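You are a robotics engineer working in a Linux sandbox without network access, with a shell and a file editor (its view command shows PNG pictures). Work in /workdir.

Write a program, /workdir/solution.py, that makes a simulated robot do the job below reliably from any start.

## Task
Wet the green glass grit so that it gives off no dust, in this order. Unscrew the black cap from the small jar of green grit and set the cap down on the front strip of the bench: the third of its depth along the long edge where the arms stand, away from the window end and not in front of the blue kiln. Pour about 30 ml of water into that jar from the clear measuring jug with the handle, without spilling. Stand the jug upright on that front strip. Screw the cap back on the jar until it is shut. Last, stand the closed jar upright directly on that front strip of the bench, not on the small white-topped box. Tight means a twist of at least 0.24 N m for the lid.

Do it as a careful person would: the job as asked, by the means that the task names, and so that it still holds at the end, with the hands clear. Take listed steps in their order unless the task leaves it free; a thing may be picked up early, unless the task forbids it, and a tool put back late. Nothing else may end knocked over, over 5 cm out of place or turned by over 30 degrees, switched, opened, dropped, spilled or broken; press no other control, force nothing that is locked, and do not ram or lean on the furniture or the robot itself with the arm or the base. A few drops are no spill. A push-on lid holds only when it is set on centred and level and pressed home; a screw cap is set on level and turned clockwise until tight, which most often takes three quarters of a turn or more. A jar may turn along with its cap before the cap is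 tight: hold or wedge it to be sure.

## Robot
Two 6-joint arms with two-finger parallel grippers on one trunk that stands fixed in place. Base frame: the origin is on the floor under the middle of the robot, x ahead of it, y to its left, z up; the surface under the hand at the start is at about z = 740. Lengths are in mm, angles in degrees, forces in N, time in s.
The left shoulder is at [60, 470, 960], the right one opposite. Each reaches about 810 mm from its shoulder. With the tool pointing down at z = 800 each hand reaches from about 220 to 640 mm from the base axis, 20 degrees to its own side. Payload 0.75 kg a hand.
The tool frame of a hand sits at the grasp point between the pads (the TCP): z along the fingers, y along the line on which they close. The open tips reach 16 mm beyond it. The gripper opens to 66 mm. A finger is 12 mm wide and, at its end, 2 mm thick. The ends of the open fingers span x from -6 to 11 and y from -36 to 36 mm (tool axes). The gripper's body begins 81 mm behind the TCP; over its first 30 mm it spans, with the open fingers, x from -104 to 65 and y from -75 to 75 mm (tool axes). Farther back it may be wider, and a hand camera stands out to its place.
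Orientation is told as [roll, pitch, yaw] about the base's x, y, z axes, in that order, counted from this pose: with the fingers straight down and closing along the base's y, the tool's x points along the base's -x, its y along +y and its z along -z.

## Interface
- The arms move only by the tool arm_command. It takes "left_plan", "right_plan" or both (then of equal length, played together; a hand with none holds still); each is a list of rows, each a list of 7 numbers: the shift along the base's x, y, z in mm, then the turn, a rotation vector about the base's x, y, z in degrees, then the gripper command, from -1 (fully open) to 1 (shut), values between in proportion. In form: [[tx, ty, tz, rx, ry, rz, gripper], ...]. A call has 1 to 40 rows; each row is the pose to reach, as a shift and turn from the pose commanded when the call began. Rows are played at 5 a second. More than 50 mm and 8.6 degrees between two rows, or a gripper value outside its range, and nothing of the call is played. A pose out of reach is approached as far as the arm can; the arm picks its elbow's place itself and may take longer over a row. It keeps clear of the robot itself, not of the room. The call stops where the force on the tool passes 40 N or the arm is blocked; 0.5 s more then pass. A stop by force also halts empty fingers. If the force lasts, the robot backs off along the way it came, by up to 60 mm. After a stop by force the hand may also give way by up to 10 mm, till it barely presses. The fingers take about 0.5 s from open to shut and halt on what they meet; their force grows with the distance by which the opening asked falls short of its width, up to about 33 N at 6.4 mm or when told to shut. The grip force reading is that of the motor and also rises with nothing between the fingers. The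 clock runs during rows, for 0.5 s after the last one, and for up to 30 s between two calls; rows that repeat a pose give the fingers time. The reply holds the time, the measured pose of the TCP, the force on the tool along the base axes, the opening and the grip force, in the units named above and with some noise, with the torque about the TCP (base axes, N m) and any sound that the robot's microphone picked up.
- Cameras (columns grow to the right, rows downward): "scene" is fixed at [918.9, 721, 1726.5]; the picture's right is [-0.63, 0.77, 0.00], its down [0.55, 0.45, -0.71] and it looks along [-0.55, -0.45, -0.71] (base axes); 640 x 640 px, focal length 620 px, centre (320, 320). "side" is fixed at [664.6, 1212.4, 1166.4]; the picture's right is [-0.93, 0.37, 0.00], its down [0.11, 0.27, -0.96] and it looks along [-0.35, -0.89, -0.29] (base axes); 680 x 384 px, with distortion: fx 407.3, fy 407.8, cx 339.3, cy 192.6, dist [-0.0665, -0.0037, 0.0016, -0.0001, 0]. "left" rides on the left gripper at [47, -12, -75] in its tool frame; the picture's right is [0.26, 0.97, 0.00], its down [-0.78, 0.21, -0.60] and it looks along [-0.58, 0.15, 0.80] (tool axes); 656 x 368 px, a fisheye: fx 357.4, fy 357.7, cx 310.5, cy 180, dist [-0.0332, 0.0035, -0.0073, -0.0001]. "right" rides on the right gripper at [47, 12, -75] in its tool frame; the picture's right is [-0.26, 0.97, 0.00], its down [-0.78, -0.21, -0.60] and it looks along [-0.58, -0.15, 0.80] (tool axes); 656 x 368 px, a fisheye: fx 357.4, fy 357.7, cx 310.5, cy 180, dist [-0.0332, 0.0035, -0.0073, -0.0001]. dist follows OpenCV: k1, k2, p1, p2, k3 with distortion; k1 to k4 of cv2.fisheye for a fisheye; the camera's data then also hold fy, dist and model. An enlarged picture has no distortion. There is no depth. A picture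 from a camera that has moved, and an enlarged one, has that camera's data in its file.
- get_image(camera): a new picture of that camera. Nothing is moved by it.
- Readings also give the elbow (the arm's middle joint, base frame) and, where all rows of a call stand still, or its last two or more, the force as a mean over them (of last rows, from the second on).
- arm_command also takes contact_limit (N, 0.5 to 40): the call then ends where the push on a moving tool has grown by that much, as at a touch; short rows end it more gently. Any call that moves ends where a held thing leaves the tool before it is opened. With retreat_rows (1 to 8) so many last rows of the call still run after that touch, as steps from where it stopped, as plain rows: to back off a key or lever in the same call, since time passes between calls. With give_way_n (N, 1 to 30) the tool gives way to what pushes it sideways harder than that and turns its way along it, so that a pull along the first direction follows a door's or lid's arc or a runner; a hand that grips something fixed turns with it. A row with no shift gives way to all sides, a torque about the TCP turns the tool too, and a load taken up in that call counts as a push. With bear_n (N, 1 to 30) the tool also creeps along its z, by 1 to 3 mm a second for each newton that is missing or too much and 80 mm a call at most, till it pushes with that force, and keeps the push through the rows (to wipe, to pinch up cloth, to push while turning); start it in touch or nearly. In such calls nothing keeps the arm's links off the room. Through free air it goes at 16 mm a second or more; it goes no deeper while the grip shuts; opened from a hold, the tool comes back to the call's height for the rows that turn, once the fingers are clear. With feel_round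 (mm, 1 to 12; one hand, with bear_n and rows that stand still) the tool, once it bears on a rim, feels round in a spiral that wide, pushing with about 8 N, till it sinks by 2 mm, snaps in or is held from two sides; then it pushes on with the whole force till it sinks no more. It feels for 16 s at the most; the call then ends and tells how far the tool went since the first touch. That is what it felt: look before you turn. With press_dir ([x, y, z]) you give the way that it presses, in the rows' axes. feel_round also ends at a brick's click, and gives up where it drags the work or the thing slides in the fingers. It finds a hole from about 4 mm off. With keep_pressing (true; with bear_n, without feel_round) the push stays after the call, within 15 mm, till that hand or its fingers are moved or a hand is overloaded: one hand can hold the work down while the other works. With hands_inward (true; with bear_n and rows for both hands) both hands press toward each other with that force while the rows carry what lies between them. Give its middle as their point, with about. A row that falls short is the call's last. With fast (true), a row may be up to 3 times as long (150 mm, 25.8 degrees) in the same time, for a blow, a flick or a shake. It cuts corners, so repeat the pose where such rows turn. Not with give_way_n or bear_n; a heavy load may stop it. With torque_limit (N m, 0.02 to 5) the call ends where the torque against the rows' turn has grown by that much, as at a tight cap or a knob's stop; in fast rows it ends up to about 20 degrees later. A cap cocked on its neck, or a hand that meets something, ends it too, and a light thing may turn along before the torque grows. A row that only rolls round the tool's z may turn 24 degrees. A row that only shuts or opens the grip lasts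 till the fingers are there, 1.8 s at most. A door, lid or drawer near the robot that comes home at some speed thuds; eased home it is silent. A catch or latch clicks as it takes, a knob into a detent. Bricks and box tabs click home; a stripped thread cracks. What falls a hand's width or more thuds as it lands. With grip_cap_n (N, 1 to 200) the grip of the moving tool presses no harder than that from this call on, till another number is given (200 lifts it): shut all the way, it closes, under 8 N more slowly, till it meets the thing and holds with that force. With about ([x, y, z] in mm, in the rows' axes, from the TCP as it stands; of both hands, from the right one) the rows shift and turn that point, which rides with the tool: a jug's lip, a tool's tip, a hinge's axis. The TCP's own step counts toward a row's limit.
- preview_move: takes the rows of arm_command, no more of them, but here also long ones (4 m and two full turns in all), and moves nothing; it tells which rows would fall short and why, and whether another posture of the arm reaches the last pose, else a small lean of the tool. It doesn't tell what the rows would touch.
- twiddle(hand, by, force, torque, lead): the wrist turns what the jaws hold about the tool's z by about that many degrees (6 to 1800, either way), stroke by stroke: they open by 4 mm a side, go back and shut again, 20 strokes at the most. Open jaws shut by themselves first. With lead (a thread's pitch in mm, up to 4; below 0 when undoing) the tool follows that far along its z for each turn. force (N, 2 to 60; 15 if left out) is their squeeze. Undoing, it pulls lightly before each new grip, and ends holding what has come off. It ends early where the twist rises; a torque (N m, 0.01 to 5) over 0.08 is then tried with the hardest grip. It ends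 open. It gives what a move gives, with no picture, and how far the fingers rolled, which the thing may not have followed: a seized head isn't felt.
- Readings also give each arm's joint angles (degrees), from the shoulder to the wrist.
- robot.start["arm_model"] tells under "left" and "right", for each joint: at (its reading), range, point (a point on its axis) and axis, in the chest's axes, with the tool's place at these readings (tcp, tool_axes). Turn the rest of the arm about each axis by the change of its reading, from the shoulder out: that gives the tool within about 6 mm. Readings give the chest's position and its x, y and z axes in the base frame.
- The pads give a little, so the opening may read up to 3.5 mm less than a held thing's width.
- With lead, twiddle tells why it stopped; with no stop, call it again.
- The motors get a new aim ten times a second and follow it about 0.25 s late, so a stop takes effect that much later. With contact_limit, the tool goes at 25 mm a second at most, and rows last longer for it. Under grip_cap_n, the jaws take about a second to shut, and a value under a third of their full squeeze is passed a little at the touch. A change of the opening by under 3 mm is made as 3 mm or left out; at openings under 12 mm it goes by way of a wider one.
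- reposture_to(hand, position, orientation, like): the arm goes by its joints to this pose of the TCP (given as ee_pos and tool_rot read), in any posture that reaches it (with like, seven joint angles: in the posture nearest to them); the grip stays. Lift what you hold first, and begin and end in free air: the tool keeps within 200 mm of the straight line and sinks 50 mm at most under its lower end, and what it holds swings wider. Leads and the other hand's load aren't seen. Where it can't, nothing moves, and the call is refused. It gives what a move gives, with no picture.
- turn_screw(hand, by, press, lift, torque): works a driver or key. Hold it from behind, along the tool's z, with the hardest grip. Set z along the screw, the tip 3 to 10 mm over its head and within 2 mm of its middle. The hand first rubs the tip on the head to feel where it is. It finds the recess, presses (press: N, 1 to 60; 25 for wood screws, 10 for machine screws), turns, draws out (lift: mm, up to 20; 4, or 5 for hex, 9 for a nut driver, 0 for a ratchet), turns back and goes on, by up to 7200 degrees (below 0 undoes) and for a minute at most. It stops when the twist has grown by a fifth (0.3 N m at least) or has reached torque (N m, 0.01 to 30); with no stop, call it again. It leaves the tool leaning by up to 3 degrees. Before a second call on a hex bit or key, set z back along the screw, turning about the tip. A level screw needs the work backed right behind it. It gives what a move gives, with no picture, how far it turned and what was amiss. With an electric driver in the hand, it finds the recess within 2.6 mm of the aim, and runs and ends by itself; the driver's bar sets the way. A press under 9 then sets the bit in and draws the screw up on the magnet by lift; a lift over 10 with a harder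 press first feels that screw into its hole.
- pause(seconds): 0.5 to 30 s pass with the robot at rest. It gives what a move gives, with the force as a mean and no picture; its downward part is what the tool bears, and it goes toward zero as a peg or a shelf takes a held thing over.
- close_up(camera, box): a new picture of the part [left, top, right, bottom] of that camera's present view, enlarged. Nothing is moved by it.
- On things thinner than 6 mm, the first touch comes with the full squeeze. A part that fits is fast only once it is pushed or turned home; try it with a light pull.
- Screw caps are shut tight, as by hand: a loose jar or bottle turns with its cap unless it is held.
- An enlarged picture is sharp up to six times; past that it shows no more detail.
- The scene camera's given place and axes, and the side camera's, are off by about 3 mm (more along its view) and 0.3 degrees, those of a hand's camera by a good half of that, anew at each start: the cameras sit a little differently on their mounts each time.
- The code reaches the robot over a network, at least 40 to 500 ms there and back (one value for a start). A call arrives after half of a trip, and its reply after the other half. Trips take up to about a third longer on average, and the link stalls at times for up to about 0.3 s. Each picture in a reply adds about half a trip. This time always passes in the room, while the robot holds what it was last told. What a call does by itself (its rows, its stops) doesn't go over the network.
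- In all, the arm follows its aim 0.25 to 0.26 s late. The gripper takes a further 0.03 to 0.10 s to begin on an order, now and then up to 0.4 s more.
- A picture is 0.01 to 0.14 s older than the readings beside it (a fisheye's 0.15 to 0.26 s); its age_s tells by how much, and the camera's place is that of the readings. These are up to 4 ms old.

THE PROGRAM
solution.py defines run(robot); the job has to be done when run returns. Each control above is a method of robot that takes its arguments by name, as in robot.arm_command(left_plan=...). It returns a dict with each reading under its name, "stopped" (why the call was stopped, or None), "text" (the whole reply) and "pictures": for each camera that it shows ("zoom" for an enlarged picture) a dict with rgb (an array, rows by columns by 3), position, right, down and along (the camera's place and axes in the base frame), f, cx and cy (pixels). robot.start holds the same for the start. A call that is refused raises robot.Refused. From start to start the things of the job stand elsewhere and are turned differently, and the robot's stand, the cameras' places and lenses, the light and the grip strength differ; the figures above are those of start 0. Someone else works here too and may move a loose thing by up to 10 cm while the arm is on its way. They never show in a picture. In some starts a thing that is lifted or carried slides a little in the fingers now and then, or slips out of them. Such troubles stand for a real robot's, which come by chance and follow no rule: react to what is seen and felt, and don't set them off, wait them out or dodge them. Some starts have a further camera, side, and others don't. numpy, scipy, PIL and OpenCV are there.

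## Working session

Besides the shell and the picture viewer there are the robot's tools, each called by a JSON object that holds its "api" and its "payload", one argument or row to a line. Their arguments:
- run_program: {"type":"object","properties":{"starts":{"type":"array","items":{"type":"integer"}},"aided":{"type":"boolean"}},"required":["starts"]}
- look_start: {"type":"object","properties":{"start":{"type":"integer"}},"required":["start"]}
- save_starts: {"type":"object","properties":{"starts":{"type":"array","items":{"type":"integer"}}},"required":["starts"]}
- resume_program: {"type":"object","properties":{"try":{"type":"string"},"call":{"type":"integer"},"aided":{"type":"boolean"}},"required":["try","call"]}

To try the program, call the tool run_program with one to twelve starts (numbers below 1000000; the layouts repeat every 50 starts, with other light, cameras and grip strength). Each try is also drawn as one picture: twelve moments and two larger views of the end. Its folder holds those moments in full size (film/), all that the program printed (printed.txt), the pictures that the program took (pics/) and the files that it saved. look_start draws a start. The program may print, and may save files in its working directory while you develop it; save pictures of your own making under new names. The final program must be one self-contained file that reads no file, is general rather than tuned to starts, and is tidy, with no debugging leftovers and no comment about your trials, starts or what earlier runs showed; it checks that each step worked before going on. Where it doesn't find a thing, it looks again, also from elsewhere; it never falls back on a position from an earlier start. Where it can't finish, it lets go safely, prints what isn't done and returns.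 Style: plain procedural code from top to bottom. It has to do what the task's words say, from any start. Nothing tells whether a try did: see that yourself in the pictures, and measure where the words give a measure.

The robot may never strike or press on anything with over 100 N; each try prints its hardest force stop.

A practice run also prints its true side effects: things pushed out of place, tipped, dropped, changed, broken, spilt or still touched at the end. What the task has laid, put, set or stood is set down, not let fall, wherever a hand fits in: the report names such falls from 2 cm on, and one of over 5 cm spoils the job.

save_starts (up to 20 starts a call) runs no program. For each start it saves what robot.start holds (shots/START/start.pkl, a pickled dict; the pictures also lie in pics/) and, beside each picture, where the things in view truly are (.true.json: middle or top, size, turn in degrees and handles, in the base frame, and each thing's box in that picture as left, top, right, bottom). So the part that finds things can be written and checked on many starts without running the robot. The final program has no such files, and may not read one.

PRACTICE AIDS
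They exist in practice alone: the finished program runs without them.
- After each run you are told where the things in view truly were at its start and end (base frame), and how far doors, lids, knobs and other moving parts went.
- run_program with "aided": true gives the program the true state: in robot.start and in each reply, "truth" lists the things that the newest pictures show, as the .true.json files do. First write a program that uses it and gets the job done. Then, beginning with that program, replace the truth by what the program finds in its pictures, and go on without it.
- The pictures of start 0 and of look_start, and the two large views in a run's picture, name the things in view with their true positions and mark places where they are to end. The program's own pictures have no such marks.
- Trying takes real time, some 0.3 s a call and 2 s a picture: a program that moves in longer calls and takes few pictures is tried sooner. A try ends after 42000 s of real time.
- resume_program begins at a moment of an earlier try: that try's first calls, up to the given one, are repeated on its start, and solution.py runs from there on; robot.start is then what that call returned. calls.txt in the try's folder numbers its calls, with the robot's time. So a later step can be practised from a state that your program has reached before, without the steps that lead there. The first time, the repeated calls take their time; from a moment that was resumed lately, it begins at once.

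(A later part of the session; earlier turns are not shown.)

```bash
cd /workdir; cat see.py; sed -n 378,398p job.py
```

```text
from arm import *

WALL = np.arange(2, 42, .2)
GRIT = 23.
REVERSE = np.array([1, 1, 1, -1, -1, -1])
GREEN = np.float32([-1, 2, -1])
NOT_BLACK = np.float32([-.5, 2, -.5])


def edge_field(picture, blur, sided):
    """For each pixel, how clearly an edge runs through it: a vector at twice its angle or, if sided, along it."""
    key = ('field', blur, sided)
    if key not in picture:
        shade = cv2.GaussianBlur(np.log(picture['rgb'].astype(np.float32) + 15), (0, 0), .9)
        gx, gy = cv2.Sobel(shade, -1, 1, 0), cv2.Sobel(shade, -1, 0, 1)
        if sided:
            gx, gy = gx @ NOT_BLACK, gy @ NOT_BLACK
            field = np.dstack([gy, -gx]) / np.sqrt(gx ** 2 + gy ** 2 + .3)[..., None]
        else:
            xx, yy, xy = (gx * gx).sum(2), (gy * gy).sum(2), (gx * gy).sum(2)
            field = np.dstack([yy - xx, -2 * xy]) / (xx + yy + 5 * np.median(xx + yy) + 1e-6)[..., None]
        picture[key] = cv2.GaussianBlur(field, (0, 0), blur)
    return picture[key]


def support(picture, points, tangents, slop, sided=False):
    """How well the picture shows an edge along each tangent, give or take slop millimetres; if sided, dark on its left."""
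    distance = norm(points.reshape(-1, 3).mean(0) - picture['position'])
    blur = float(np.clip(round(slop * picture['f'] / distance), 1, 6))
    uv = project(picture, points)
    t = project(picture, points + .3 * tangents) - uv
    u, v = np.moveaxis(t / (np.linalg.norm(t, axis=-1, keepdims=True) + 1e-9), -1, 0)
    u, v = (u, v) if sided else (u * u - v * v, 2 * u * v)
    field = sample(edge_field(picture, blur, sided), uv)
    return (field[..., 0] * u + field[..., 1] * v) * inside(picture, uv)


def arc(radius, z, first=0., last=355., n=72):
    a = np.linspace(first, last, n)
    return np.c_[radius * heading(a) + z * UP, heading(a + 90)]


def line(start, end, n):
    start, end = np.array(start, float), np.array(end, float)
    return np.c_[np.linspace(start, end, n), np.tile((end - start) / norm(end - start), (n, 1))]


def visible_half(eye, radius):
    """The bearings between which an upright cylinder's wall faces the eye."""
    half = np.degrees(np.arccos(min(radius / max(norm(eye[:2]), 1e-3), 1)))
    return bearing(eye) - half, bearing(eye) + half


def cap_outline(eye):
    first, last = visible_half(eye, 22)
    return np.r_[arc(21.9, 12.5, last, first + 360, 50), arc(21.9, 12.3, first, last, 14), arc(22.1, .3, first, last, 30)]


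def skirt_outline(eye):
    """What the hand at the jar sees of a cap just over it, each edge with its dark side on the left."""
    first, last = visible_half(eye, 22)
    left, right = (line(22.1 * heading(a) + UP, 22.1 * heading(a) + 11 * UP, 10) for a in (first, last))
    return np.r_[arc(22.1, .3, first, last, 50), arc(22, 11.5, first, last, 30) * REVERSE, left * REVERSE, right]


def collar_outline(eye):
    first, last = visible_half(eye, 22)
    return np.r_[arc(22, 60, first, last, 30), arc(22, 61, last, first + 360, 30), arc(19, 61.2, first, last, 20),
                 arc(19, 60, last + 20, first + 340, 20)]


def near_collar_outline(eye):
    """The near half of the jar's dark collar, each edge with its dark side on the left."""
    first, last = visible_half(eye, 22)
    return np.r_[arc(22, 60, first - 10, last + 10, 50), arc(19, 61.2, first, last, 30) * REVERSE]


def jar_body_outline(eye):
    sides = [line(26 * heading(a) + 6 * UP, 26 * heading(a) + 44 * UP, 8) for a in visible_half(eye, 26)]
    return np.concatenate(sides + [arc(25, .5, *visible_half(eye, 26), 14)])


def open_jar_outline(eye):
    return np.r_[collar_outline(eye), jar_body_outline(eye)]


def shut_jar_outline(eye):
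    return np.r_[cap_outline(eye - CAP_SEAT * UP) + np.r_[CAP_SEAT * UP, 0, 0, 0], collar_outline(eye)[:30],
                 jar_body_outline(eye)]


def curve(points):
    tangents = np.gradient(points, axis=0)
    return np.c_[points, tangents / np.linalg.norm(tangents, axis=1)[:, None]]


def jug_wall(z):
    return 50.3 + z * 9.7 / 145


def jug_body_outline(eye):
    """The jug's rim, sides and foot, as they look however it is turned."""
    sides = []
    for k in (0, 1):
        foot, top = (jug_wall(z) * heading(visible_half(eye, 50.3 + 9.7 / 145 * eye[2])[k]) + z * UP for z in (8, 130))
        sides.append(line(foot, top, 16))
    return np.concatenate([arc(59.3, 144.3, n=60), arc(49.8, 1, *visible_half(eye, 50), 14)] + sides)


def jug_outline(eye):
    """The jug in its own frame: z up from the foot, x toward the handle."""
    phi = np.r_[np.arange(-180, -40, 7.), np.arange(-40, 40, 3.), np.arange(40, 180, 7.)]
    rim = curve((59.3 + 11.7 * np.exp(-(phi / 16.5) ** 2))[:, None] * heading(180 + phi) + 144.3 * UP)
    marks = [arc(jug_wall(z), z, -110, -104, 3) for z in (120.5, 107.3, 94, 80, 65.7, 50.7)]
    spine = np.r_[line([95, 0, 34], [95, 0, 116], 16), line([66, 0, 131.5], [84, 0, 131.5], 4)]
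    across = np.cross(spine[:, 3:], spine[:, :3] - eye) * [5.5, 11, 5.5]
    across = np.c_[across / np.linalg.norm(across, axis=1)[:, None] * [5.5, 11, 5.5], 0 * across]
    return np.concatenate([rim, jug_body_outline(eye)[60:], spine + across, spine - across] + marks)


def fit(pictures, outline, P, R, spread, sided=False):
    """Pose near (P, R) at which the outline best matches the pictures' edges, and the match from 0 to 1."""
    random, spread = np.random.default_rng(0), np.array(spread, float)
    mean, cov = np.zeros(6), np.diag(spread ** 2)
    for slop in (spread[:3].max() / 2.5, 0):
        shapes = [outline((picture['position'] - P - mean[:3]) @ turn(mean[3:]) @ R) for picture in pictures]
        for count in (600, 300, 200, 200, 150, 150, 150, 150):
            x = random.multivariate_normal(mean, cov, count) * (spread > 0)
            axes = (Rotation.from_rotvec(x[:, 3:], degrees=True).as_matrix() @ R).transpose(0, 2, 1)
            score = np.mean([support(picture, shape[:, :3] @ axes + P + x[:, None, :3], shape[:, 3:] @ axes, slop, sided).mean(1)
                             for picture, shape in zip(pictures, shapes)], 0)
            score -= (np.maximum(abs(x) / (spread + 1e-9) - 2.5, 0) ** 2).sum(1)
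            best = x[np.argsort(-score)[:16]]
            cov = .75 * (best - mean).T @ (best - mean) / 16 + .15 * cov
            mean = best.mean(0)
        cov = 6 * cov + np.diag((spread * .03) ** 2)
    return P + mean[:3], turn(mean[3:]) @ R, float(score.max())


def scan(picture, outline, around, reach, step):
    """The likeliest places of an upright thing on a level grid around a point."""
    ticks = np.arange(-reach, reach + 1, step)
    grid = around + np.stack(np.meshgrid(ticks, ticks, [0.]), -1)[:, :, 0]
    score = np.zeros(grid.shape[:2])
    for i in range(0, len(ticks), 12):
        for j in range(0, len(ticks), 12):
            tile = grid[i:i + 12, j:j + 12]
            shape = outline(picture['position'] - tile.mean((0, 1)))
            score[i:i + 12, j:j + 12] = support(picture, tile[:, :, None] + shape[:, :3], shape[:, 3:], step / 2).mean(-1)
    peaks = score == cv2.dilate(score, np.ones((7, 7)))
    return grid[peaks][np.argsort(-score[peaks])[:4]]


def locate(picture, outline, around, reach):
    """Place, axes and match of an upright thing near a point."""
    found = []
    if outline is jug_outline:
        for P in scan(picture, jug_body_outline, around, reach, 4.):
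            P = fit([picture], jug_body_outline, P, LEVEL, [3, 3, 3, 0, 0, 0])[0]
            turns = [turn(yaw * UP) for yaw in range(0, 360, 4)]
            R = max(turns, key=lambda R: match_at(picture, outline, P, R, 1.5))
            found.append(fit([picture], outline, P, R, [2, 2, 2, 0, 0, 2]))
    else:
        found = [fit([picture], outline, P, LEVEL, [2, 2, 1.5, 0, 0, 0]) for P in scan(picture, outline, around, reach, 2.5)]
    return max(found, key=lambda f: f[2])


def match_at(picture, outline, P, R, slop=0.):
    shape = outline((picture['position'] - P) @ R)
    return float(support(picture, shape[:, :3] @ R.T + P, shape[:, 3:] @ R.T, slop).mean())


def box_outline(box):
    """Points along the edges of the box's white top, and the outward direction at each."""
    t = np.linspace(-.92, .92, 24)
    points = [[55 * s, 85 * a, 0] for s in (1, -1) for a in t] + [[55 * a, 85 * s, 0] for s in (1, -1) for a in t]
    outward = np.repeat([[1., 0, 0], [-1, 0, 0], [0, 1, 0], [0, -1, 0]], len(t), 0)
    R = turn([0, 0, box[2]])
    return np.array(points) @ R.T + at_height(box, BOX_TOP), outward @ R.T


def box_top_outline(eye):
    points, outward = box_outline(np.zeros(3))
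    return np.c_[points, np.cross(UP, outward)]


def find_box(picture):
    """Middle and turn of the white top that has something green on it, or None."""
    grid = np.stack(np.meshgrid(np.arange(120, 680, 2.), np.arange(-480, 320, 2.), [BOX_TOP]), -1)[:, :, 0]
    white = np.log(sample(picture['rgb'].min(2).astype(np.float32), project(picture, grid)) + 20)
    r, g, b = np.moveaxis(sample(picture['rgb'].astype(np.float32), project(picture, grid + 15 * UP)) + 10, 2, 0)
    green = cv2.dilate(cv2.blur(np.clip(4 * (g / np.maximum(r, b) - 1.08), 0, 1), (15, 15)), np.ones((25, 25)))
    weight = (.4 + np.minimum(2 * green, .6)) * inside(picture, project(picture, grid))
    found = []
    for yaw in range(-90, 90, 5):
        points, outward = box_outline([0, 0, yaw])
        kernel = np.zeros((121, 121), np.float32)
        for side in (-1, 1):
            u, v = np.round((points + 5 * side * outward)[:, :2] / 2 + 60).astype(int).T
            kernel[v, u] = -side / len(points)
        score = cv2.filter2D(white, -1, kernel) * weight
        found.append((score.max(), yaw, *grid.reshape(-1, 3)[score.argmax(), :2]))
    score, yaw, x, y = max(found)
    if score < .3:
        return None
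    P, R, _ = fit([picture], box_top_outline, np.array([x, y, 0]), turn(yaw * UP), [1.5, 1.5, 0, 0, 0, 1.5])
    return np.array([P[0], P[1], bearing(R[:, 0])])


def fit_box(picture, camera, x, prior):
    """Refines x until camera(x) shows the box's top where the picture does; None if too little of it is seen."""
    points, outward = box_outline(S['box'])
    white = picture['rgb'].min(2).astype(np.float32)
    for reach in (14, 7, 3, 2):
        view = camera(x)
        uv = project(view, points)
        along = project(view, points + np.cross(UP, outward)) - uv
        n = along[:, ::-1] * [1, -1] / (np.linalg.norm(along, axis=1)[:, None] + 1e-9)
        n *= np.sign(((project(view, points + outward) - uv) * n).sum(1))[:, None]
        s = np.arange(-reach, reach + .01, .25)
        far, near, past, beyond = (sample(white, uv[:, None] + n[:, None] * (s + d)[:, None]) for d in (-3, -.8, .8, 2.5))
        level = np.percentile(sample(white, project(view, points - 6 * outward)), 80)
        drop = (near - past) * (far > .72 * level) * (beyond < .93 * far)
        edge = uv + n * s[drop.argmax(1)][:, None]
        good = (drop.max(1) > .06 * level) & inside(picture, edge)

        def miss(x):
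            return ((project(camera(x), points) - edge) * n).sum(1)[good]
        x = least_squares(lambda x: np.r_[miss(x), prior * x], x, loss='cauchy', f_scale=reach / 4).x
    good[good] = abs(miss(x)) < .8
    print('   box', np.round(x, 1), good.reshape(4, -1).sum(1))  # dev
    return x if good.reshape(4, -1).sum(1).min() >= 7 and good.sum() >= 50 else None


def sight_box(hand):
    """Measures the hand's true pose from the box in its picture and refits the arm's calibration."""
    picture, tcp = look(hand), pose(hand)[0]
    spread = 4 if S['sights'][hand] else 12
    points, outward = box_outline(S['box'])
    soft = cv2.GaussianBlur(picture['rgb'].min(2).astype(np.float32), (0, 0), 2)
    offsets = np.arange(-spread, spread + .1, .75) * picture['f'] / 57.3
    shifts = np.stack(np.meshgrid(offsets, offsets), -1).reshape(-1, 1, 2)
    best, seen = -np.inf, None
    for angle in np.arange(-spread, spread + .1, 2.):
        view = shifted(picture, 0, turn(angle * picture['along']), picture['position'])
        score = np.minimum(sample(soft, project(view, points - 5 * outward) + shifts)
                           - sample(soft, project(view, points + 5 * outward) + shifts), 80).mean(1)
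        if score.max() > best:
            best, seen = score.max(), project(view, points) + shifts[score.argmax()]

    def camera(x):
        return shifted(picture, x[:3], turn(x[3:]), tcp)
    prior = np.repeat([.02, .03], 3)
    x = least_squares(lambda x: np.r_[(project(camera(x), points) - seen).ravel() * .05, 3 * prior * x], np.zeros(6)).x
    x = fit_box(picture, camera, x, prior)
    if x is None or norm(x[:3]) > (14 if S['sights'][hand] else 50):
        return False
    P, R = forward(hand, joints(hand), S['errors'][hand])
    S['sights'][hand] = S['sights'][hand][-5:] + [(joints(hand), P + x[:3], turn(x[3:]) @ R)]

    def miss(errors):
        terms = []
        for q, P, R in S['sights'][hand]:
            p, r = forward(hand, q, errors)
            terms.append(np.r_[(p - P) / 2, rotvec(r @ R.T) / .4])
        return np.concatenate(terms[:-1] + [4 * terms[-1], errors / [.7, .7, .7, 3, 2, 5, 4, 4, 4, 10, 10, 4]])
    S['errors'][hand] = least_squares(miss, S['errors'][hand]).x
    return True


def across(picture, point, change):
    """The part of a point's shift that the picture can tell, which is that across the line of sight."""
    sight = point - picture['position']
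    return change - sight * (change @ sight) / (sight @ sight)


def unrolled(picture, foot):
    """The logarithm of the colours on the jar's near wall, in rows at the heights WALL."""
    points = foot + 23.5 * heading(bearing(picture['position'] - foot) + np.arange(-50, 50, .5)) + WALL[:, None, None] * UP
    return sample(np.log(cv2.GaussianBlur(picture['rgb'].astype(np.float32), (0, 0), 1.2) + 8), project(picture, points))


def register(before, now):
    """The second image shifted onto the first, and how alike they are."""
    scores = cv2.matchTemplate(now @ GREEN, (before @ GREEN)[8:-8, 8:-8], cv2.TM_CCOEFF_NORMED)
    _, alike, _, peak = cv2.minMaxLoc(cv2.resize(scores, None, fx=5, fy=5, interpolation=cv2.INTER_CUBIC))
    u, v = 8 - (np.array(peak) - 2) / 5
    return cv2.warpAffine(now, np.float32([[1, 0, u], [0, 1, v]]), now.shape[1::-1], borderMode=cv2.BORDER_REPLICATE), alike


def water_line(before, now, least):
    """The height of the water: grit pales under it, most of all at its edge, and over the grit it shows as a bright band."""
    green = before @ GREEN - np.percentile((before @ GREEN)[WALL < GRIT], 10)
    weight = np.clip(green, 0, .5) ** 2 * (WALL < GRIT)[:, None]
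    paled = (np.clip((before - now) @ GREEN / np.maximum(green, .15), -.1, .7) * weight).sum(1) / (weight.sum(1) + 2)
    score = paled + .03 * np.cumsum((np.clip(paled, 0, .28) - .16) * (WALL > least)) - (WALL < least - 1)
    level = max(WALL[score.argmax()], least) if paled[score.argmax()] > .25 else least
    if level < GRIT / 2:
        return level
    lighter = cv2.blur((now - before).mean(2), (1, 5))
    over = WALL[:-20] - GRIT
    band = (np.median(lighter[:-20] - lighter[20:], 1) - .008 * over) * (over > 0)
    return max(WALL[band.argmax()] - 1, level) if band.max() > .06 else level


def slit(picture, foot):
    """How clearly light shows between the jar's collar and a cap that is nearly down."""
    points = foot + 22 * heading(bearing(picture['position'] - foot) + np.arange(-40, 40, 1.5))
    shade = np.log(picture['rgb'].astype(np.float32) + 15) @ NOT_BLACK
    rows = sample(shade, project(picture, points + np.arange(59.5, 72, .25)[:, None, None] * UP))
    return float(np.clip(np.minimum(rows[10:-10] - rows[:-20], rows[10:-10] - rows[20:]), -.1, .5).mean(1).max())
    found = examine('right', 'cap', S['park'])
    if not found:
        raise Missed('the cap does not lie where it was set down')
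    S['cap'] = at_height(found[0], BENCH)


def pour_course():
    """The compass course from the jar to the jug along which one wrist joint does nearly all the tipping."""
    return course_to('left', S['jar']) + 112


def watch(view):
    """Points the right hand's camera at the jar."""
    course, dip, up, back, like = {'high': (115, 66, 185, 165, [10, 25, 100, 45, 70, -125.]),
                                   'level': (115, 27, 55, 170, [10, 25, 100, 45, 70, -125.]),
                                   'front': (pour_course(), 66, 175, 150, [40, 10, 110, 0, 70, 0.])}[view]
    reposture('right', inverse('right', S['jar'] + up * UP - back * heading(course), aim(course, dip), np.array(like))[0])


def handle_pose(back, up):
    R = aim(S['handle'] - 90, 6)
```

```bash
cd /workdir; cat solution.py; cat devt.py; cat lg.py; python3 lg.py 036_start64 205 275
```

```text
import sys,os; sys.path.insert(0,'/workdir')
import arm, see, job, devt
from job import *
def body():
    job.work(STEPS[:3])
    real,screw=job.seat_cap,job.screw_down
    def skew(foot):
        job.centre('right', TOP_GRIP, (foot+[-2.2,0,0])[:2], .45)
        job.sink((held_rim()-foot)[2]-64)
        job.cap_gap(held_rim()-foot,1.5)
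        return at_height(pose('right')[0], foot[2] + CAP_SEAT + TOP_GRIP)
    for k in range(3):
        print('ROUND',k)
        def step():
            if k==1 and not S.get('skewed'):
                S['skewed']=True; job.seat_cap=skew
            else: job.seat_cap=real
            job.shut_jar()
        job.work([(step,'shut')]); job.let_go()
def run(robot):
    arm.begin(robot); devt.install(see,job); devt.dev(body)
"""dev only: logging wrappers"""
import sys, time, pickle, traceback, numpy as np
import arm
from arm import S
LOG=[]; T0=time.time()
def store(e):
    with open('log.stream','ab') as f: pickle.dump(e,f)
def install(*mods):
    raw_call, raw_look, raw_zoom = arm.call, arm.look, arm.zoom
    def call(control, **a):
        r=raw_call(control, **a); S['calls']=S.get('calls',0)+1
        if 'truth' in r:
            jars=[t for t in r['truth'] if t['name']=='lid']
            T={t['name']:t for t in r['truth'] if t['name']!='lid'}
            for t in jars:
                if t['centre'][0]<S.get('jarx',600)+200: T['lid']=t
            S['truth']=T
        if control not in ('get_image','close_up'):
            h='left' if 'left_plan' in a or a.get('hand')=='left' else 'right'
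            f=sys._getframe(1); names=[]
            while f and len(names)<3:
                if f.f_code.co_name not in ('follow','call'): names.append(f.f_code.co_name)
                f=f.f_back
            p,R=arm.pose(h)
            print('%3d %5.1f %s %-22s'%(S['calls'],r['t'],h[0],'<'.join(names[:2])),np.round(p,1),'q',arm.joints(h),'F',r[h+'_wrist_force'],r[h+'_wrist_torque'],'o',r[h+'_opening'])
            if h=='right' and S['holds']['left'][0]=='jar': print('          left',np.round(arm.pose('left')[0],1),r['left_wrist_force'],r['left_opening'])
            extra=[l for l in r['text'].split('\n') if not l.startswith(('left_','right_','chest','t:')) and 'joints allow' not in l and 'stops so far' not in l]
            if extra: print('   >>',extra)
            watch()
        return r
    def keep(cam,p):
        store(dict(tag=sys._getframe(2).f_code.co_name,camera=cam,call=S['calls'],picture=p,truth=S.get('truth'),errors=dict(S['errors']),box=S.get('box'),
            now={k:v for k,v in S['now'].items() if k not in('pictures','truth')},poses={h:arm.pose(h) for h in('left','right')})); watch()
    def look(c): p=raw_look(c); keep(c,p); return p
    def zoom(c,*a): p=raw_zoom(c,*a); keep(c+'_zoom',p); return p
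    for m in (arm,)+mods: m.call,m.look,m.zoom=call,look,zoom
LAST={}
def watch():
    o=''
    for n in ('green frit jar','lid','measuring jug','dark lens box'):
        t=S.get('truth',{}).get(n)
        if not t: continue
        v=[*t['centre'],t['yaw'],t['tilt']]
        if n not in LAST or np.abs(np.array(v)-LAST[n]).max()>1.5:
            LAST[n]=v; o+='  %s %s'%(n.split()[-1],[int(x) for x in v])
    if o: print('         true'+o)
def dev(body):
    np.set_printoptions(precision=1,suppress=True,linewidth=250)
    out,sys.stdout=sys.stdout,open('out.txt','w',buffering=1)
    st=S['robot'].start
    if 'truth' in st and 'truth' not in S:
        S['truth']={t['name']:t for t in st['truth'] if t['name']!='lid'}; S['jarx']=S['truth']['green frit jar']['centre'][0]
    try: body()
    except Exception:
        traceback.print_exc(file=sys.stdout); traceback.print_exc(file=out,limit=-2)
    sys.stdout.flush(); sys.stdout=out
    pickle.dump({k:v for k,v in S.items() if k!='robot'},open('state.pkl','wb'))
def checkpoint(name):
    print('CHECKPOINT',name,S['calls'],'real',round(time.time()-T0)); sys.stdout.flush()
    pickle.dump({k:v for k,v in S.items() if k!='robot'},open('cp_%s.pkl'%name,'wb'))
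def restore(robot,run,name):
    S.update(pickle.load(open('/workdir/runs/%s/cp_%s.pkl'%(run,name),'rb')),robot=robot)
    if 'left_ee_pos' in robot.start: S['now']=robot.start
def offline(run,name=None):
    np.set_printoptions(precision=1,suppress=True,linewidth=250)
    S.update(pickle.load(open('/workdir/runs/%s/%s.pkl'%(run,'cp_'+name if name else 'state'),'rb')))
    return load(run)
def load(run):
    import os
    d='/workdir/runs/%s/'%run
    if os.path.exists(d+'log.pkl'): return pickle.load(open(d+'log.pkl','rb'))
    L=[]
    with open(d+'log.stream','rb') as f:
        while True:
            try: L.append(pickle.load(f))
            except Exception: return L
import sys,re
# compact log view: lg.py RUN [from to]
t=open(f'runs/{sys.argv[1]}/out.txt').read().split('\n')
a,b=(int(x) for x in sys.argv[2:4]) if len(sys.argv)>3 else (0,9999)
n=0
for l in t:
    m=re.match(r' *(\d+) +[\d.]+ [lr] ',l)
    if m: n=int(m.group(1))
    if a<=n<=b:
        l=re.sub(r' +',' ',l).replace('[ ','[').replace(' ]',']')
        if '-f' not in sys.argv: l=re.sub(r' F \[.*?\] \[.*?\]','',l)
        l=l.replace('the force on the tool changed by as much as was asked; the commanded pose now lies on the row\'s line, as far along as the tool got','CONTACT')
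        print(l[:230])
205 394.1 l reposture<go [328.4 -89.7 968.9] q [70.2 25.2 97.4 60.3 -20.6 130.4] o 65.6
 box [0.2 0.1 0.1 0. 0. 0.] [18 24 22 24]
 examine left jar [382.6 -158.5 805.2] [1.6 -1.1 -1.6] 0 0.88
208 398.1 l move<hold_jar [343.3 -110.3 878.8] q [69.5 39.9 93.4 36.2 -29.4 155.4] o 65.6
 examine left jar [381.6 -158.8 805.9] [-1.1 -0.3 -0.1] 0 0.8
210 400.7 l move<hold_jar [358.2 -128.1 859.4] q [68.7 45.7 86.6 35.8 -28.6 155.5] o 65.6
211 403.2 l move<hold_jar [381.3 -156.9 845.1] q [67.5 52.8 74.5 40.6 -23.9 149.7] o 65.6
212 405.2 l fingers<grip [381.4 -157.1 845.3] q [67.5 52.8 74.4 40.9 -23.8 149.7] o 49.4
213 407.2 r move<rise [391.2 -320.3 937.7] q [23.6 6.2 106.7 2.4 67.8 -129.] o 65.6
 left [381.4 -157.3 845.4] [-5.3, 7.9, 1.0] 49.4
214 408.6 r reposture<go [389.1 -318.5 845.2] q [24. 14.9 114.9 2.2 50.5 -129.4] o 65.6
 left [381.4 -157.4 845.5] [-3.6, 6.3, 0.7] 49.4
215 409.9 r move<take_top [385. -320. 786.6] q [24.1 22.8 117.2 2.2 41.3 -129.9] o 65.6
 left [381. -157.3 845.7] [-3.4, 5.8, 0.6] 49.4
 examine right cap [388.7 -317.5 740.4] [0.2 0.4 0.4] 0 0.83
217 413.4 r move<take_top [387.6 -317.9 758.5] q [24.3 27. 117.5 2. 35.7 -128.9] o 65.9
 left [381. -157.4 845.8] [-2.3, 3.3, 0.4] 49.4
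218 415.4 r fingers<grip [387.8 -318.4 758.7] q [24.3 26.9 117.6 1.9 35.6 -129.] o 42.4
 left [381. -157.5 845.8] [-2.1, 3.6, 0.2] 49.4
219 418.6 r move<shift [388.2 -316.4 953.] q [24.5 4.7 105.5 2.1 70.1 -129.3] o 42.4
 left [381. -157.5 845.7] [-1.3, 2.9, 0.3] 49.4
 true lid [393, -314, 940, -17, 0]
CHECKPOINT picked 219 real 566
 cap [-2.4 0.7 0.] 0.81
 collar [382.4 -157.1 807.9] [1.5 0.5 -0.5] 0.55
 disagreement [0.8 0.3 0.]
222 421.8 r reposture<go [382.1 -160.4 961.6] q [43.3 19.7 82.5 2.1 78.6 -129.5] o 42.4
 left [381. -157.6 845.6] [-1.3, 1.6, 0.2] 49.4
 true lid [385, -156, 948, 2, 1]
223 423.7 r move<bring_cap [383.9 -156.2 922.3] q [43.5 22.5 86. 2.1 72.4 -129.4] o 42.4
 left [381. -157.6 845.5] [-1.6, 2.3, 0.2] 49.4
 true lid [387, -153, 909, 2, 1]
224 426.2 r move<bring_cap [383.4 -156.6 906.4] q [43.5 23. 88.4 2.2 68.8 -129.5] o 42.4
 left [381. -157.6 845.5] [-0.7, 2.9, -1.3] 49.4
 true lid [386, -153, 893, 2, 0]
 collar [382.7 -157.3 807.5] [0.3 -0.1 -0.2] 0.58
 gap [2.3 0.7 82.] guess [0.2 0.2 79.] 0.47
226 427.9 r centre<skew [380.7 -156.9 906.3] q [43.7 23. 88.4 2.3 69.4 -129.5] o 42.4
 left [381. -157.6 845.5] [0.0, 1.4, 0.7] 49.4
 true lid [383, -153, 893, 2, 1]
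227 429.0 r centre<skew [378.4 -157. 906.4] q [43.9 23. 88.4 2.2 69.8 -129.5] o 42.4
 left [381. -157.7 845.5] [-0.4, 2.1, 0.8] 49.4
 true lid [381, -153, 893, 2, 1]
228 430.1 r centre<skew [377.7 -156.9 906.5] q [43.9 23. 88.4 2.4 70. -129.7] o 42.4
 left [381.1 -157.7 845.5] [-0.3, 1.5, 0.7] 49.4
229 431.3 r centre<skew [378.3 -157. 906.5] q [43.9 23. 88.4 2.4 69.8 -129.6] o 42.4
 left [381.1 -157.7 845.5] [0.0, 1.5, 0.4] 49.4
230 432.4 r centre<skew [378.7 -156.8 906.6] q [43.8 23. 88.4 2.4 69.7 -129.6] o 42.4
 left [381.1 -157.7 845.5] [0.0, 0.6, 0.2] 49.4
231 433.4 r centre<skew [379.4 -157.4 906.7] q [43.8 23. 88.4 2.4 69.7 -129.6] o 42.4
 left [381.1 -157.7 845.5] [-1.3, 1.6, 1.0] 49.4
232 435.3 r sink<skew [380.1 -156.1 899.3] q [43.7 24. 88.2 2.6 69.3 -129.8] o 42.4
 left [381.4 -157.1 843.4] [1.8, -1.8, 0.2] 50.0
 true lid [382, -152, 886, 2, 1]
 true jar [383, -150, 843, -92, 2]
 collar [382.7 -155.8 806.2] [-0.1 0.9 0.7] 0.63
 gap [-1.1 0.6 76.5] guess [-1.5 1. 74.9] 0.58
234 444.3 r roll<screw_down [377.3 -150.4 899.] q [44.2 24.2 88. 2.9 69.1 -39.7] o 42.4
 left [380.6 -156.1 836.6] [2.2, -2.2, 0.4] 48.3
 true jar [381, -147, 843, -89, 3] lid [377, -150, 886, -88, 2]
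235 445.8 r unload<screw_down [377.6 -150.5 899.6] q [44.2 24.1 87.9 2.9 69.2 -39.7] o 42.4
 left [380.7 -156.2 837.1] [1.6, -0.2, -0.1] 48.3
236 448.1 r move<comes_off [376.3 -151.1 903.5] q [44.2 24.1 87.2 3. 70.5 -39.7] o 42.4
 left [380.8 -156.3 837.5] [0.4, -0.6, 0.7] 48.3
 true lid [376, -151, 890, -88, 1]
 collar [383.6 -157.2 802.3] [1.5 -2.5 2.] 0.31
 gap [-0.8 2.5 69.5] guess [-1.3 -0.7 72.5] 0.39
 pulled [-1.3 -0.7 4.] [-0.8 2.5 69.5]
238 450.5 r move<comes_off [377.4 -150. 900.5] q [44.2 24.1 87.9 3. 69.1 -39.9] o 42.4
 left [380.9 -156.3 837.8] [1.5, -0.3, 0.4] 48.3
 true lid [377, -150, 887, -88, 2]
239 451.9 r unload<regrip [378.4 -149.3 900.4] q [44.2 24.1 87.9 2.9 68.8 -39.8] o 42.4
 left [381.4 -156. 837.7] [0.5, -1.1, -0.4] 48.3
240 453.4 r fingers<regrip [378.2 -149.3 900.2] q [44.2 24. 87.9 3. 68.8 -39.8] o 50.5
 left [381.3 -156. 837.9] [0.4, -1.2, -0.2] 48.3
 true lid [365, -154, 876, -79, 56]
241 457.1 r roll<regrip [377.7 -150.3 900.3] q [44.2 24. 87.9 3.1 69. -130.] o 50.5
 left [382.8 -155.5 838.4] [1.6, -1.1, -0.1] 48.3
 true jar [383, -146, 845, -89, 3] lid [376, -162, 877, -59, 55]
242 458.2 r centre<regrip [380.6 -155.9 890.8] q [43.6 24.1 89.9 2.9 66.4 -130.] o 50.8
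 left [382.7 -155.5 838.3] [2.0, -0.3, 0.9] 48.3
 true lid [380, -169, 871, -53, 65]
243 459.2 r centre<regrip [380.8 -156.2 889.2] q [43.5 24.1 90.2 2.9 66. -130.] o 50.8
 left [382.6 -155.5 838.2] [1.7, -1.1, 0.1] 48.3
244 465.9 r fingers<grip [382.7 -159. 892.9] q [43.4 23.3 90.6 2.2 65.7 -130.] o 44.0
 left [382.1 -155.3 839.1] [-0.3, 2.8, -1.0] 48.1
 true jar [383, -148, 845, -88, 12] lid [383, -169, 876, -59, 63]
245 467.3 r roll<screw_down [383.3 -158.9 894.2] q [43.3 23.2 90.6 2.2 65.6 -126.] o 43.2
 left [381.6 -155.5 838.9] [-2.0, 0.6, 0.5] 48.1
 >> ['stopped in row 3 (right hand): the torque grew by the amount asked; the commanded pose is now the measured one']
 true lid [382, -169, 876, -62, 62]
246 468.8 r unload<regrip [384. -159.1 894.7] q [43.3 23.1 90.6 2.1 65.6 -127.3] o 42.7
 left [382.1 -155.3 839.] [-0.8, 1.8, 1.9] 48.1
 true lid [384, -169, 877, -62, 62]
247 470.4 r fingers<regrip [384.2 -158.9 895.2] q [43.3 23.1 90.6 2.1 65.5 -128.2] o 51.6
 left [382.5 -155.2 839.] [-1.4, 1.3, 0.3] 48.1
 true lid [382, -176, 866, -45, 79]
248 471.9 r roll<regrip [384.4 -158.8 895.6] q [43.3 23.1 90.5 2.2 65.6 -129.5] o 51.6
 left [382.6 -155.1 839.] [-1.1, 1.6, 0.9] 47.8
249 473.0 r centre<regrip [383.4 -159.1 890.6] q [43.4 22.8 91.9 1.9 63.7 -129.7] o 52.1
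 left [382.9 -154.9 838.8] [-0.6, 1.6, 2.1] 48.1
 true lid [383, -175, 865, -55, 80]
250 474.0 r centre<regrip [382.6 -158.8 889.8] q [43.6 22.8 92.1 1.7 63.4 -129.7] o 52.1
 left [383. -154.8 838.7] [-1.4, 2.9, 0.8] 48.1
 true jar [384, -146, 846, -88, 12]
251 475.1 r centre<regrip [380.7 -156.7 890.3] q [44. 22.8 92.2 1.6 63.4 -129.7] o 52.4
 left [383.3 -154.3 838.4] [-2.0, 4.1, 0.1] 48.1
 true jar [383, -145, 845, -88, 9] lid [381, -173, 865, -59, 79]
252 481.8 r fingers<grip [379.9 -156.1 892.8] q [44.1 22.2 92.6 1.5 63. -129.9] o 47.0
 left [383.1 -153.9 838.] [-2.2, 4.3, 0.0] 47.8
 true lid [380, -171, 868, -71, 74]
TROUBLE step the right hand did not get hold of the jar
253 483.4 r fingers<withdraw [377.5 -152.9 893.6] q [44.4 22.1 92.6 2.2 62.9 -129.8] o 65.1
 left [381.8 -154.7 837.7] [-2.3, 4.4, 0.5] 47.5
 true jar [381, -145, 845, -88, 9] lid [447, -210, 763, -72, 79]
254 485.9 r move<withdraw [371.8 -150.3 964.7] q [45.1 17.7 85.1 2.3 75.3 -129.8] o 65.6
 left [381.1 -155. 838.1] [-1.5, 3.0, 0.4] 47.5
 true lid [446, -210, 762, -98, 90]
255 487.6 l fingers<withdraw [380.9 -155.4 838.5] q [67.3 53.2 74.5 40.3 -23.2 149.7] o 65.6
 true jar [375, -138, 842, -88, 0]
256 490.1 l move<withdraw [344.9 -107.4 866.5] q [69.2 41. 93.5 36. -29.4 156.] o 65.6
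257 492.8 r reposture<go [332.6 -327.8 1041.7] q [26.6 -8.4 103.5 2.2 86.3 -1.2] o 65.6
258 494.9 l move<rise [344.9 -103.5 998.7] q [69.2 25.7 91. 73. -18.7 116.5] o 65.6
259 498.0 l reposture<go [332.8 327.3 1041.9] q [27.7 -10.1 104.7 -0.6 84.8 3.5] o 65.6
260 499.5 r reposture<go [282.6 -255.1 1059.3] q [43. -8.8 100.5 2.2 89.1 -0.8] o 65.6
 capped 0.5 0.88
262 504.3 l reposture<go [327.1 -83.5 980.9] q [70.2 23.1 99.1 58.6 -21.3 132.] o 65.6
 box [-0.4 -0.7 -0.5 -0.1 -0. -0.1] [24 22 24 24]
 examine left jar [375.5 -146.1 804.1] [-6.6 8.6 3.8] 0 0.9
265 508.3 l move<hold_jar [337.1 -97.5 865.1] q [69.5 39.4 97.1 33.7 -30.7 158.6] o 65.6
 examine left jar [375.3 -148.8 803.1] [-0.2 -2.7 -2.9] 0 0.71
267 510.7 l move<hold_jar [352. -118. 859.4] q [68.9 43.9 90.4 34. -30.5 158.2] o 65.6
268 513.2 l move<hold_jar [373. -146.9 844.2] q [67.7 50.8 78.9 37.4 -25.7 152.9] o 65.6
269 515.3 l fingers<grip [373.1 -147.4 844.6] q [67.7 50.8 78.8 36.9 -25.6 153.4] o 48.6
270 518.0 r reposture<go [388.3 -316.4 844.6] q [24.5 14.9 115. 2.1 50.3 -127.1] o 65.6
 left [373.4 -147.4 844.7] [-2.3, 1.7, 0.3] 48.6
271 519.3 r move<take_top [385.7 -319.7 786.8] q [24.2 22.8 117. 2.1 41.5 -128.] o 65.6
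 left [373.4 -147.4 844.6] [-0.5, 2.0, 0.2] 48.6
 examine right cap [390.8 -301. 742.] [2. 16.5 2.] 0 0.08
273 523.2 r move<withdraw [385.1 -320.9 857.8] q [24. 13.3 114.2 2.3 53.9 -128.] o 65.6
 left [373.3 -147.4 844.5] [-0.9, 1.1, -0.9] 48.6
274 525.0 r move<rise [386.1 -320.3 939.9] q [24.1 5.7 106.9 2. 68.9 -127.6] o 65.6
 left [373.4 -147.4 844.5] [-1.2, 0.3, 0.7] 48.6
275 527.8 r reposture<go [264.6 -375.4 1060.3] q [23.7 -24.3 114.4 2.1 91. -1.4] o 65.6
 left [373.4 -147.4 844.5] [-0.4, 0.7, 1.5] 48.6
 examine right cap [411.6 -333.8 736.6] [22.9 -16.3 -3.4] 0 0.05
 examine right cap [442.3 -189.3 743.8] [-1.5 1.2 3.8] 0 0.23
 examine right cap [244.8 -193.4 736.5] [2.1 3.1 -3.5] 0 0.23
 examine right cap [575.7 -335.5 743.7] [17.9 1.9 3.7] 0 0.16
 examine right cap [520.5 -350.9 802.4] [1.8 4.6 -3.6] 0 0.26
 examine right cap [520. -352. 802.3] [1.3 -8.6 -3.7] 0 0.26
 examine right cap [563.8 -189.3 806.2] [6. 1.2 0.2] 0 0.41
 examine scene cap [353.3 -299.7 736.3] [-0.5 -1.2 -3.7] 0 0.49
 examine scene cap [214.5 -163.8 736.3] [-19.2 -12.3 -3.7] 0 0.19
 examine scene cap [366.4 -261.8 736.5] [9.7 -17.3 -3.5] 0 0.26
 examine scene cap [367.5 -210.8 805.6] [1.7 -2.3 -0.4] 0 0.41
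 examine scene cap [366.8 -215.6 802.4] [4.1 10.9 -3.6] 0 0.41
 examine scene cap [374.3 -164. 806.8] [5.5 2.5 0.8] 0 0.21
```

```bash
cd /workdir; python3 lg.py 036_start67 140 200 -f | grep -v "^ left"; grep -h "fingers<grip" runs/03[456]_start*/out.txt | grep " l " | awk '{print $NF}' | sort -n | awk '$1>30' | uniq -c
```

```text
140 260.5 r unload<regrip [321.8 -106.7 888.5] q [51.7 24.1 90.1 5.5 66.1 -107.8] F [-1.0, -0.3, -5.9] [-0.07, -0.12, -0.22] o 42.2
141 262.1 r fingers<regrip [322. -106.7 888.8] q [51.7 24.1 90.1 5.5 66. -108.4] F [5.6, 6.1, -2.4] [-0.24, 0.31, -0.06] o 51.5
142 263.7 r roll<regrip [322.5 -106.2 889.1] q [51.7 24. 90.1 5.5 65.9 -114.] F [7.3, 9.1, -1.1] [-0.31, 0.25, 0.0] o 51.5
143 265.8 r fingers<grip [322.8 -106.5 889.3] q [51.6 24. 90.1 5.6 65.9 -114.2] F [5.7, 5.7, -0.5] [-0.41, 0.11, -0.05] o 42.2
CHECKPOINT tight 143 real 358
 collar [320.7 -103. 808.] [-0.8 0.9 2.] 0.41
 turned 273 slit 0.03
145 268.1 l fingers<withdraw [323. -102.9 846.4] q [70.2 43.4 95.4 26.9 -31.4 164.] F [-1.3, 3.7, -0.2] [-0.24, -0.27, 0.02] o 65.7
146 270.3 l move<withdraw [289.9 -56.8 871.9] q [72.5 33.2 110. 27.8 -35.6 165.1] F [5.9, -12.2, -8.4] [0.33, 0.21, -0.19] o 65.7
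 >> ["left hand out of reach, approached as far as the arm can: row 6 (row 6: the arm would meet the robot's body; short by 5.0 mm and 0.0 degrees)"]
CHECKPOINT step 146 real 366
Done: about 0 ml of water are in the jar, and it is shut.
147 272.0 r fingers<withdraw [322.6 -105.7 890.5] q [51.7 23.9 90. 5.6 66. -114.5] F [-2.7, -2.6, -6.0] [0.26, -0.34, -0.03] o 66.0
 true jar [327, -88, 844, -96, 5] lid [327, -91, 877, -12, 5]
148 274.5 r move<withdraw [325.1 -107.6 964.4] q [51.3 19.6 82. 5.4 78.3 -114.1] F [-1.7, -1.7, -4.2] [0.08, -0.24, -0.08] o 66.0
 true jar [327, -85, 842, -96, 0] lid [327, -85, 876, -12, 0]
149 275.6 l move<withdraw [289.3 -55.5 873.2] q [72.5 32.9 110.3 27.8 -35.6 165.2] F [3.4, -9.2, -7.1] [0.25, 0.18, -0.09] o 65.7
 >> ["left hand out of reach, approached as far as the arm can: row 1 (row 1: the arm would meet the robot's body; short by 11.0 mm and 1.0 degrees)"]
150 278.3 r reposture<go [332.7 -327. 1040.5] q [25.6 -7.4 102.3 3. 86.9 1.7] F [13.2, 7.2, 2.4] [0.26, -0.33, 0.03] o 66.0
151 280.4 l move<rise [288.6 -56.1 1006.2] q [72.6 15.7 107.2 50.6 -20.6 139.7] F [-1.5, 0.2, -8.0] [-0.19, -0.27, 0.19] o 65.7
152 283.6 l reposture<go [329.9 328.4 1037.8] q [27.4 -8.4 103.4 -1.5 87.8 3.7] F [1.5, -0.7, -7.1] [-0.23, -0.31, 0.02] o 65.7
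ROUND 1
153 285.3 r reposture<go [240.5 -219.1 1056.6] q [52. -7.9 99.9 2.8 90.1 1.8] F [-3.9, -7.1, -9.4] [0.39, -0.17, 0.0] o 66.0
 capped 0.87 0.48
155 288.1 r reposture<go [240.4 -218.3 1057.6] q [52.1 -7.9 99.7 2.8 90.1 1.8] F [-3.6, -4.3, -6.8] [0.37, -0.17, 0.03] o 66.0
 capped 0.86 0.47
157 293.0 l reposture<go [271.6 -32.6 993.3] q [73.9 12.5 113.9 48.5 -22.3 142.7] F [2.4, -1.9, 6.1] [0.2, 0.31, -0.2] o 65.7
 box [-0.5 0.2 -0. -0. 0. -0.] [14 19 21 24]
 examine left jar [323.6 -87.3 805.7] [2.1 16.6 -0.4] 0 0.86
160 296.7 l move<hold_jar [282. -36. 897.7] q [72.8 26.2 115. 31.2 -32.7 161.8] F [-2.7, 3.9, 6.5] [0.31, 0.27, -0.09] o 65.7
 >> ["left hand out of reach, approached as far as the arm can: row 5 (row 5: the arm would meet the robot's body; short by 23.0 mm and 0.0 degrees)"]
 examine left jar [322.4 -86.9 806.3] [-1.2 0.4 0.3] 0 0.79
162 299.2 l move<hold_jar [282.4 -35.9 896.6] q [72.7 26.4 115. 30.9 -32.8 162.] F [-1.6, 4.3, 5.1] [0.3, 0.31, -0.1] o 65.7
 >> ["left hand out of reach, approached as far as the arm can: row 1 (row 1: the arm would meet the robot's body; short by 23.0 mm and 1.0 degrees)"]
163 300.4 l move<hold_jar [282.5 -35.9 896.6] q [72.7 26.4 115. 30.9 -32.8 162.] F [-1.8, 3.0, 5.0] [0.31, 0.27, -0.05] o 65.7
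 >> ["left hand out of reach, approached as far as the arm can: row 1 (row 1: the arm would meet the robot's body; short by 24.0 mm and 1.0 degrees)"]
164 301.4 l move<hold_jar [282.7 -35.7 896.5] q [72.7 26.4 115. 30.9 -32.9 162.] F [-2.1, 3.5, 4.6] [0.23, 0.22, -0.05] o 65.7
 >> ["left hand out of reach, approached as far as the arm can: row 1 (row 1: the arm would meet the robot's body; short by 24.0 mm and 1.0 degrees)"]
165 302.5 l move<hold_jar [282.5 -35.9 895.9] q [72.7 26.5 115. 30.9 -32.9 162.] F [-2.6, 7.1, 4.6] [0.19, 0.11, -0.13] o 65.7
 >> ["left hand out of reach, approached as far as the arm can: row 1 (row 1: the arm would meet the robot's body; short by 25.0 mm and 1.0 degrees)"]
166 303.8 l move<hold_jar [282.6 -36. 895.9] q [72.7 26.5 115. 30.9 -32.9 162.] F [-2.8, 6.6, 6.4] [0.15, 0.1, -0.13] o 65.7
 >> ["left hand out of reach, approached as far as the arm can: row 2 (row 2: the arm would meet the robot's body; short by 11.0 mm and 0.0 degrees)"]
167 304.9 l move<hold_jar [282.7 -36.1 895.9] q [72.7 26.5 114.9 30.9 -32.9 162.] F [-1.4, 5.7, 5.8] [0.13, 0.06, -0.1] o 65.7
 >> ["left hand out of reach, approached as far as the arm can: row 1 (row 1: the arm would meet the robot's body; short by 10.0 mm and 1.0 degrees)"]
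168 306.0 l move<hold_jar [282.8 -36.2 895.9] q [72.7 26.5 114.9 30.9 -32.9 162.] F [-1.3, 5.7, 4.6] [0.15, 0.12, -0.11] o 65.7
 >> ["left hand out of reach, approached as far as the arm can: row 1 (row 1: the arm would meet the robot's body; short by 10.0 mm and 1.0 degrees)"]
169 307.2 l move<hold_jar [282.8 -36.3 895.9] q [72.7 26.5 114.9 30.9 -32.9 162.] F [-1.1, 4.8, 5.1] [0.13, 0.08, -0.1] o 65.7
 >> ["left hand out of reach, approached as far as the arm can: row 1 (row 1: the arm would meet the robot's body; short by 10.0 mm and 1.0 degrees)"]
170 309.5 l fingers<grip [284.2 -35.3 895.6] q [72.7 26.6 114.9 31.8 -32.9 161.6] F [-0.8, 6.1, 2.4] [-0.2, -0.18, -0.01] o 0.0
TROUBLE step the left hand did not get hold of the jar
171 311.4 l fingers<withdraw [283.6 -36.1 896.1] q [72.7 26.6 114.8 31.1 -32.9 162.] F [-1.8, 3.2, 2.4] [-0.23, -0.21, 0.2] o 66.0
172 313.9 l move<withdraw [249.4 12.2 924.5] q [76. 15.1 127.1 36.1 -34.5 159.1] F [0.8, -5.2, -2.8] [-0.05, -0.02, 0.1] o 66.0
173 315.6 r reposture<go [330.5 -327.8 1043.3] q [25.8 -7.6 102.1 2.8 87.8 2.] F [10.7, 5.0, 5.4] [-0.17, 0.46, 0.06] o 66.0
174 317.0 l move<rise [249.1 14.3 998.4] q [76. 3.9 124. 53.9 -24.5 138.3] F [-1.3, 0.0, -7.9] [-0.11, -0.23, 0.15] o 66.0
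175 320.3 l reposture<go [329.3 329.2 1038.] q [27.2 -8.6 103.5 -1.3 87.8 3.] F [0.7, -0.4, -7.7] [-0.23, -0.28, 0.02] o 66.0
176 322.0 r reposture<go [243.5 -205.4 1060.6] q [53.1 -6.1 97.2 2.8 90. 1.9] F [-7.7, -10.6, -8.8] [0.34, -0.28, -0.08] o 66.0
 capped 0.85 0.46
178 324.4 r reposture<go [242.8 -204.2 1061.2] q [53.3 -6.1 97.1 2.8 90.1 1.9] F [-6.8, -9.6, -6.2] [0.36, -0.25, -0.01] o 66.0
 capped 0.87 0.48
180 329.0 l reposture<go [271.2 -15.8 993.5] q [73.6 10.2 117.3 47.9 -23.4 143.4] F [3.9, -1.8, 5.0] [0.21, 0.19, -0.26] o 66.0
 box [0.3 0.3 0. -0. 0.1 -0.] [17 24 24 24]
 examine left jar [323.7 -87.4 805.4] [1.3 -0.5 -0.6] 0 0.84
183 332.8 l move<hold_jar [281.6 -29.8 896.1] q [72.6 25.5 116.3 30.9 -32.5 162.2] F [-4.6, 10.1, 5.0] [0.28, 0.27, -0.06] o 66.0
 >> ["left hand out of reach, approached as far as the arm can: row 4 (row 4: the arm would meet the robot's body; short by 4.0 mm and 0.0 degrees)"]
 examine left jar [323.1 -86.7 806.4] [-0.5 0.7 0.4] 0 0.76
185 335.1 l move<hold_jar [281.7 -30.8 894.3] q [72.6 26. 116. 30.6 -32.7 162.3] F [-4.1, 10.6, 5.3] [0.31, 0.28, -0.08] o 66.0
 >> ["left hand out of reach, approached as far as the arm can: row 1 (row 1: the arm would meet the robot's body; short by 24.0 mm and 1.0 degrees)"]
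186 336.2 l move<hold_jar [281.8 -31. 894.4] q [72.6 26. 116. 30.6 -32.7 162.4] F [-2.5, 6.5, 5.0] [0.33, 0.3, -0.08] o 66.0
 >> ["left hand out of reach, approached as far as the arm can: row 1 (row 1: the arm would meet the robot's body; short by 24.0 mm and 1.0 degrees)"]
187 337.3 l move<hold_jar [282. -31. 894.5] q [72.6 26. 115.9 30.6 -32.8 162.4] F [-3.0, 5.2, 4.8] [0.26, 0.28, -0.05] o 66.0
 >> ["left hand out of reach, approached as far as the arm can: row 1 (row 1: the arm would meet the robot's body; short by 24.0 mm and 1.0 degrees)"]
188 338.4 l move<hold_jar [282.1 -31.1 894.6] q [72.5 26. 115.9 30.6 -32.8 162.4] F [-2.5, 4.9, 4.4] [0.21, 0.28, -0.09] o 66.0
 >> ["left hand out of reach, approached as far as the arm can: row 1 (row 1: the arm would meet the robot's body; short by 24.0 mm and 1.0 degrees)"]
189 339.7 l move<hold_jar [282.2 -31.1 894.6] q [72.5 26. 115.9 30.6 -32.8 162.4] F [-1.6, 4.1, 4.4] [0.23, 0.22, -0.01] o 66.0
 >> ["left hand out of reach, approached as far as the arm can: row 2 (row 2: the arm would meet the robot's body; short by 11.0 mm and 0.0 degrees)"]
190 340.8 l move<hold_jar [282.4 -31.3 894.5] q [72.5 26. 115.9 30.6 -32.8 162.4] F [-1.6, 3.3, 5.2] [0.22, 0.21, -0.04] o 66.0
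 >> ["left hand out of reach, approached as far as the arm can: row 1 (row 1: the arm would meet the robot's body; short by 10.0 mm and 1.0 degrees)"]
191 341.9 l move<hold_jar [282.6 -31.4 894.5] q [72.5 26.1 115.9 30.6 -32.8 162.4] F [-1.3, 4.0, 4.1] [0.21, 0.24, -0.04] o 66.0
 >> ["left hand out of reach, approached as far as the arm can: row 1 (row 1: the arm would meet the robot's body; short by 10.0 mm and 1.0 degrees)"]
192 343.0 l move<hold_jar [282.6 -31.4 894.5] q [72.5 26.1 115.9 30.6 -32.8 162.4] F [-1.8, 3.9, 4.1] [0.2, 0.21, -0.07] o 66.0
 >> ["left hand out of reach, approached as far as the arm can: row 1 (row 1: the arm would meet the robot's body; short by 10.0 mm and 1.0 degrees)"]
193 345.3 l fingers<grip [283.5 -31.4 894.9] q [72.5 26.1 115.8 30.8 -33. 162.5] F [-2.5, 7.0, 3.3] [0.11, 0.08, -0.09] o 0.0
TROUBLE step the left hand did not get hold of the jar
194 347.6 l fingers<withdraw [283.5 -31.5 894.9] q [72.5 26.1 115.8 30.8 -33. 162.6] F [-0.5, -0.7, 0.6] [-0.05, -0.04, 0.05] o 65.3
195 350.1 l move<withdraw [248.9 14.9 925.9] q [76.1 14.6 127.6 36.2 -34.6 159.3] F [2.7, -5.8, 1.0] [0.25, 0.31, -0.08] o 65.3
196 351.7 r reposture<go [331.2 -327.6 1041.1] q [25.8 -7.4 102.3 2.8 87.4 2.] F [14.9, 6.9, 6.4] [-0.22, 0.4, 0.05] o 66.0
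197 353.2 l move<rise [248.5 16. 997.6] q [76.3 3.8 124.2 54.7 -25. 138.1] F [-1.3, 1.1, -7.5] [-0.09, -0.22, 0.13] o 65.3
198 356.6 l reposture<go [329.4 328.8 1038.] q [27.5 -8.7 103.6 -1.5 87.8 3.4] F [1.3, -2.0, -7.6] [-0.22, -0.28, 0.04] o 65.3
199 358.2 r reposture<go [243.6 -204.8 1060.4] q [53.1 -5.9 97.1 2.8 90.2 2.] F [-7.6, -10.4, -8.5] [0.3, -0.31, -0.05] o 66.0
 capped 0.87 0.47
      1 47.6
      1 47.8
      2 47.9
      4 48.1
      4 48.2
      4 48.3
      8 48.4
      8 48.5
     11 48.6
      3 48.7
     10 48.8
      7 48.9
      8 49.0
      5 49.1
      2 49.2
      2 49.3
     16 49.4
      6 49.6
      3 49.7
      1 49.8
      2 49.9
      3 50.0
      2 50.2
```

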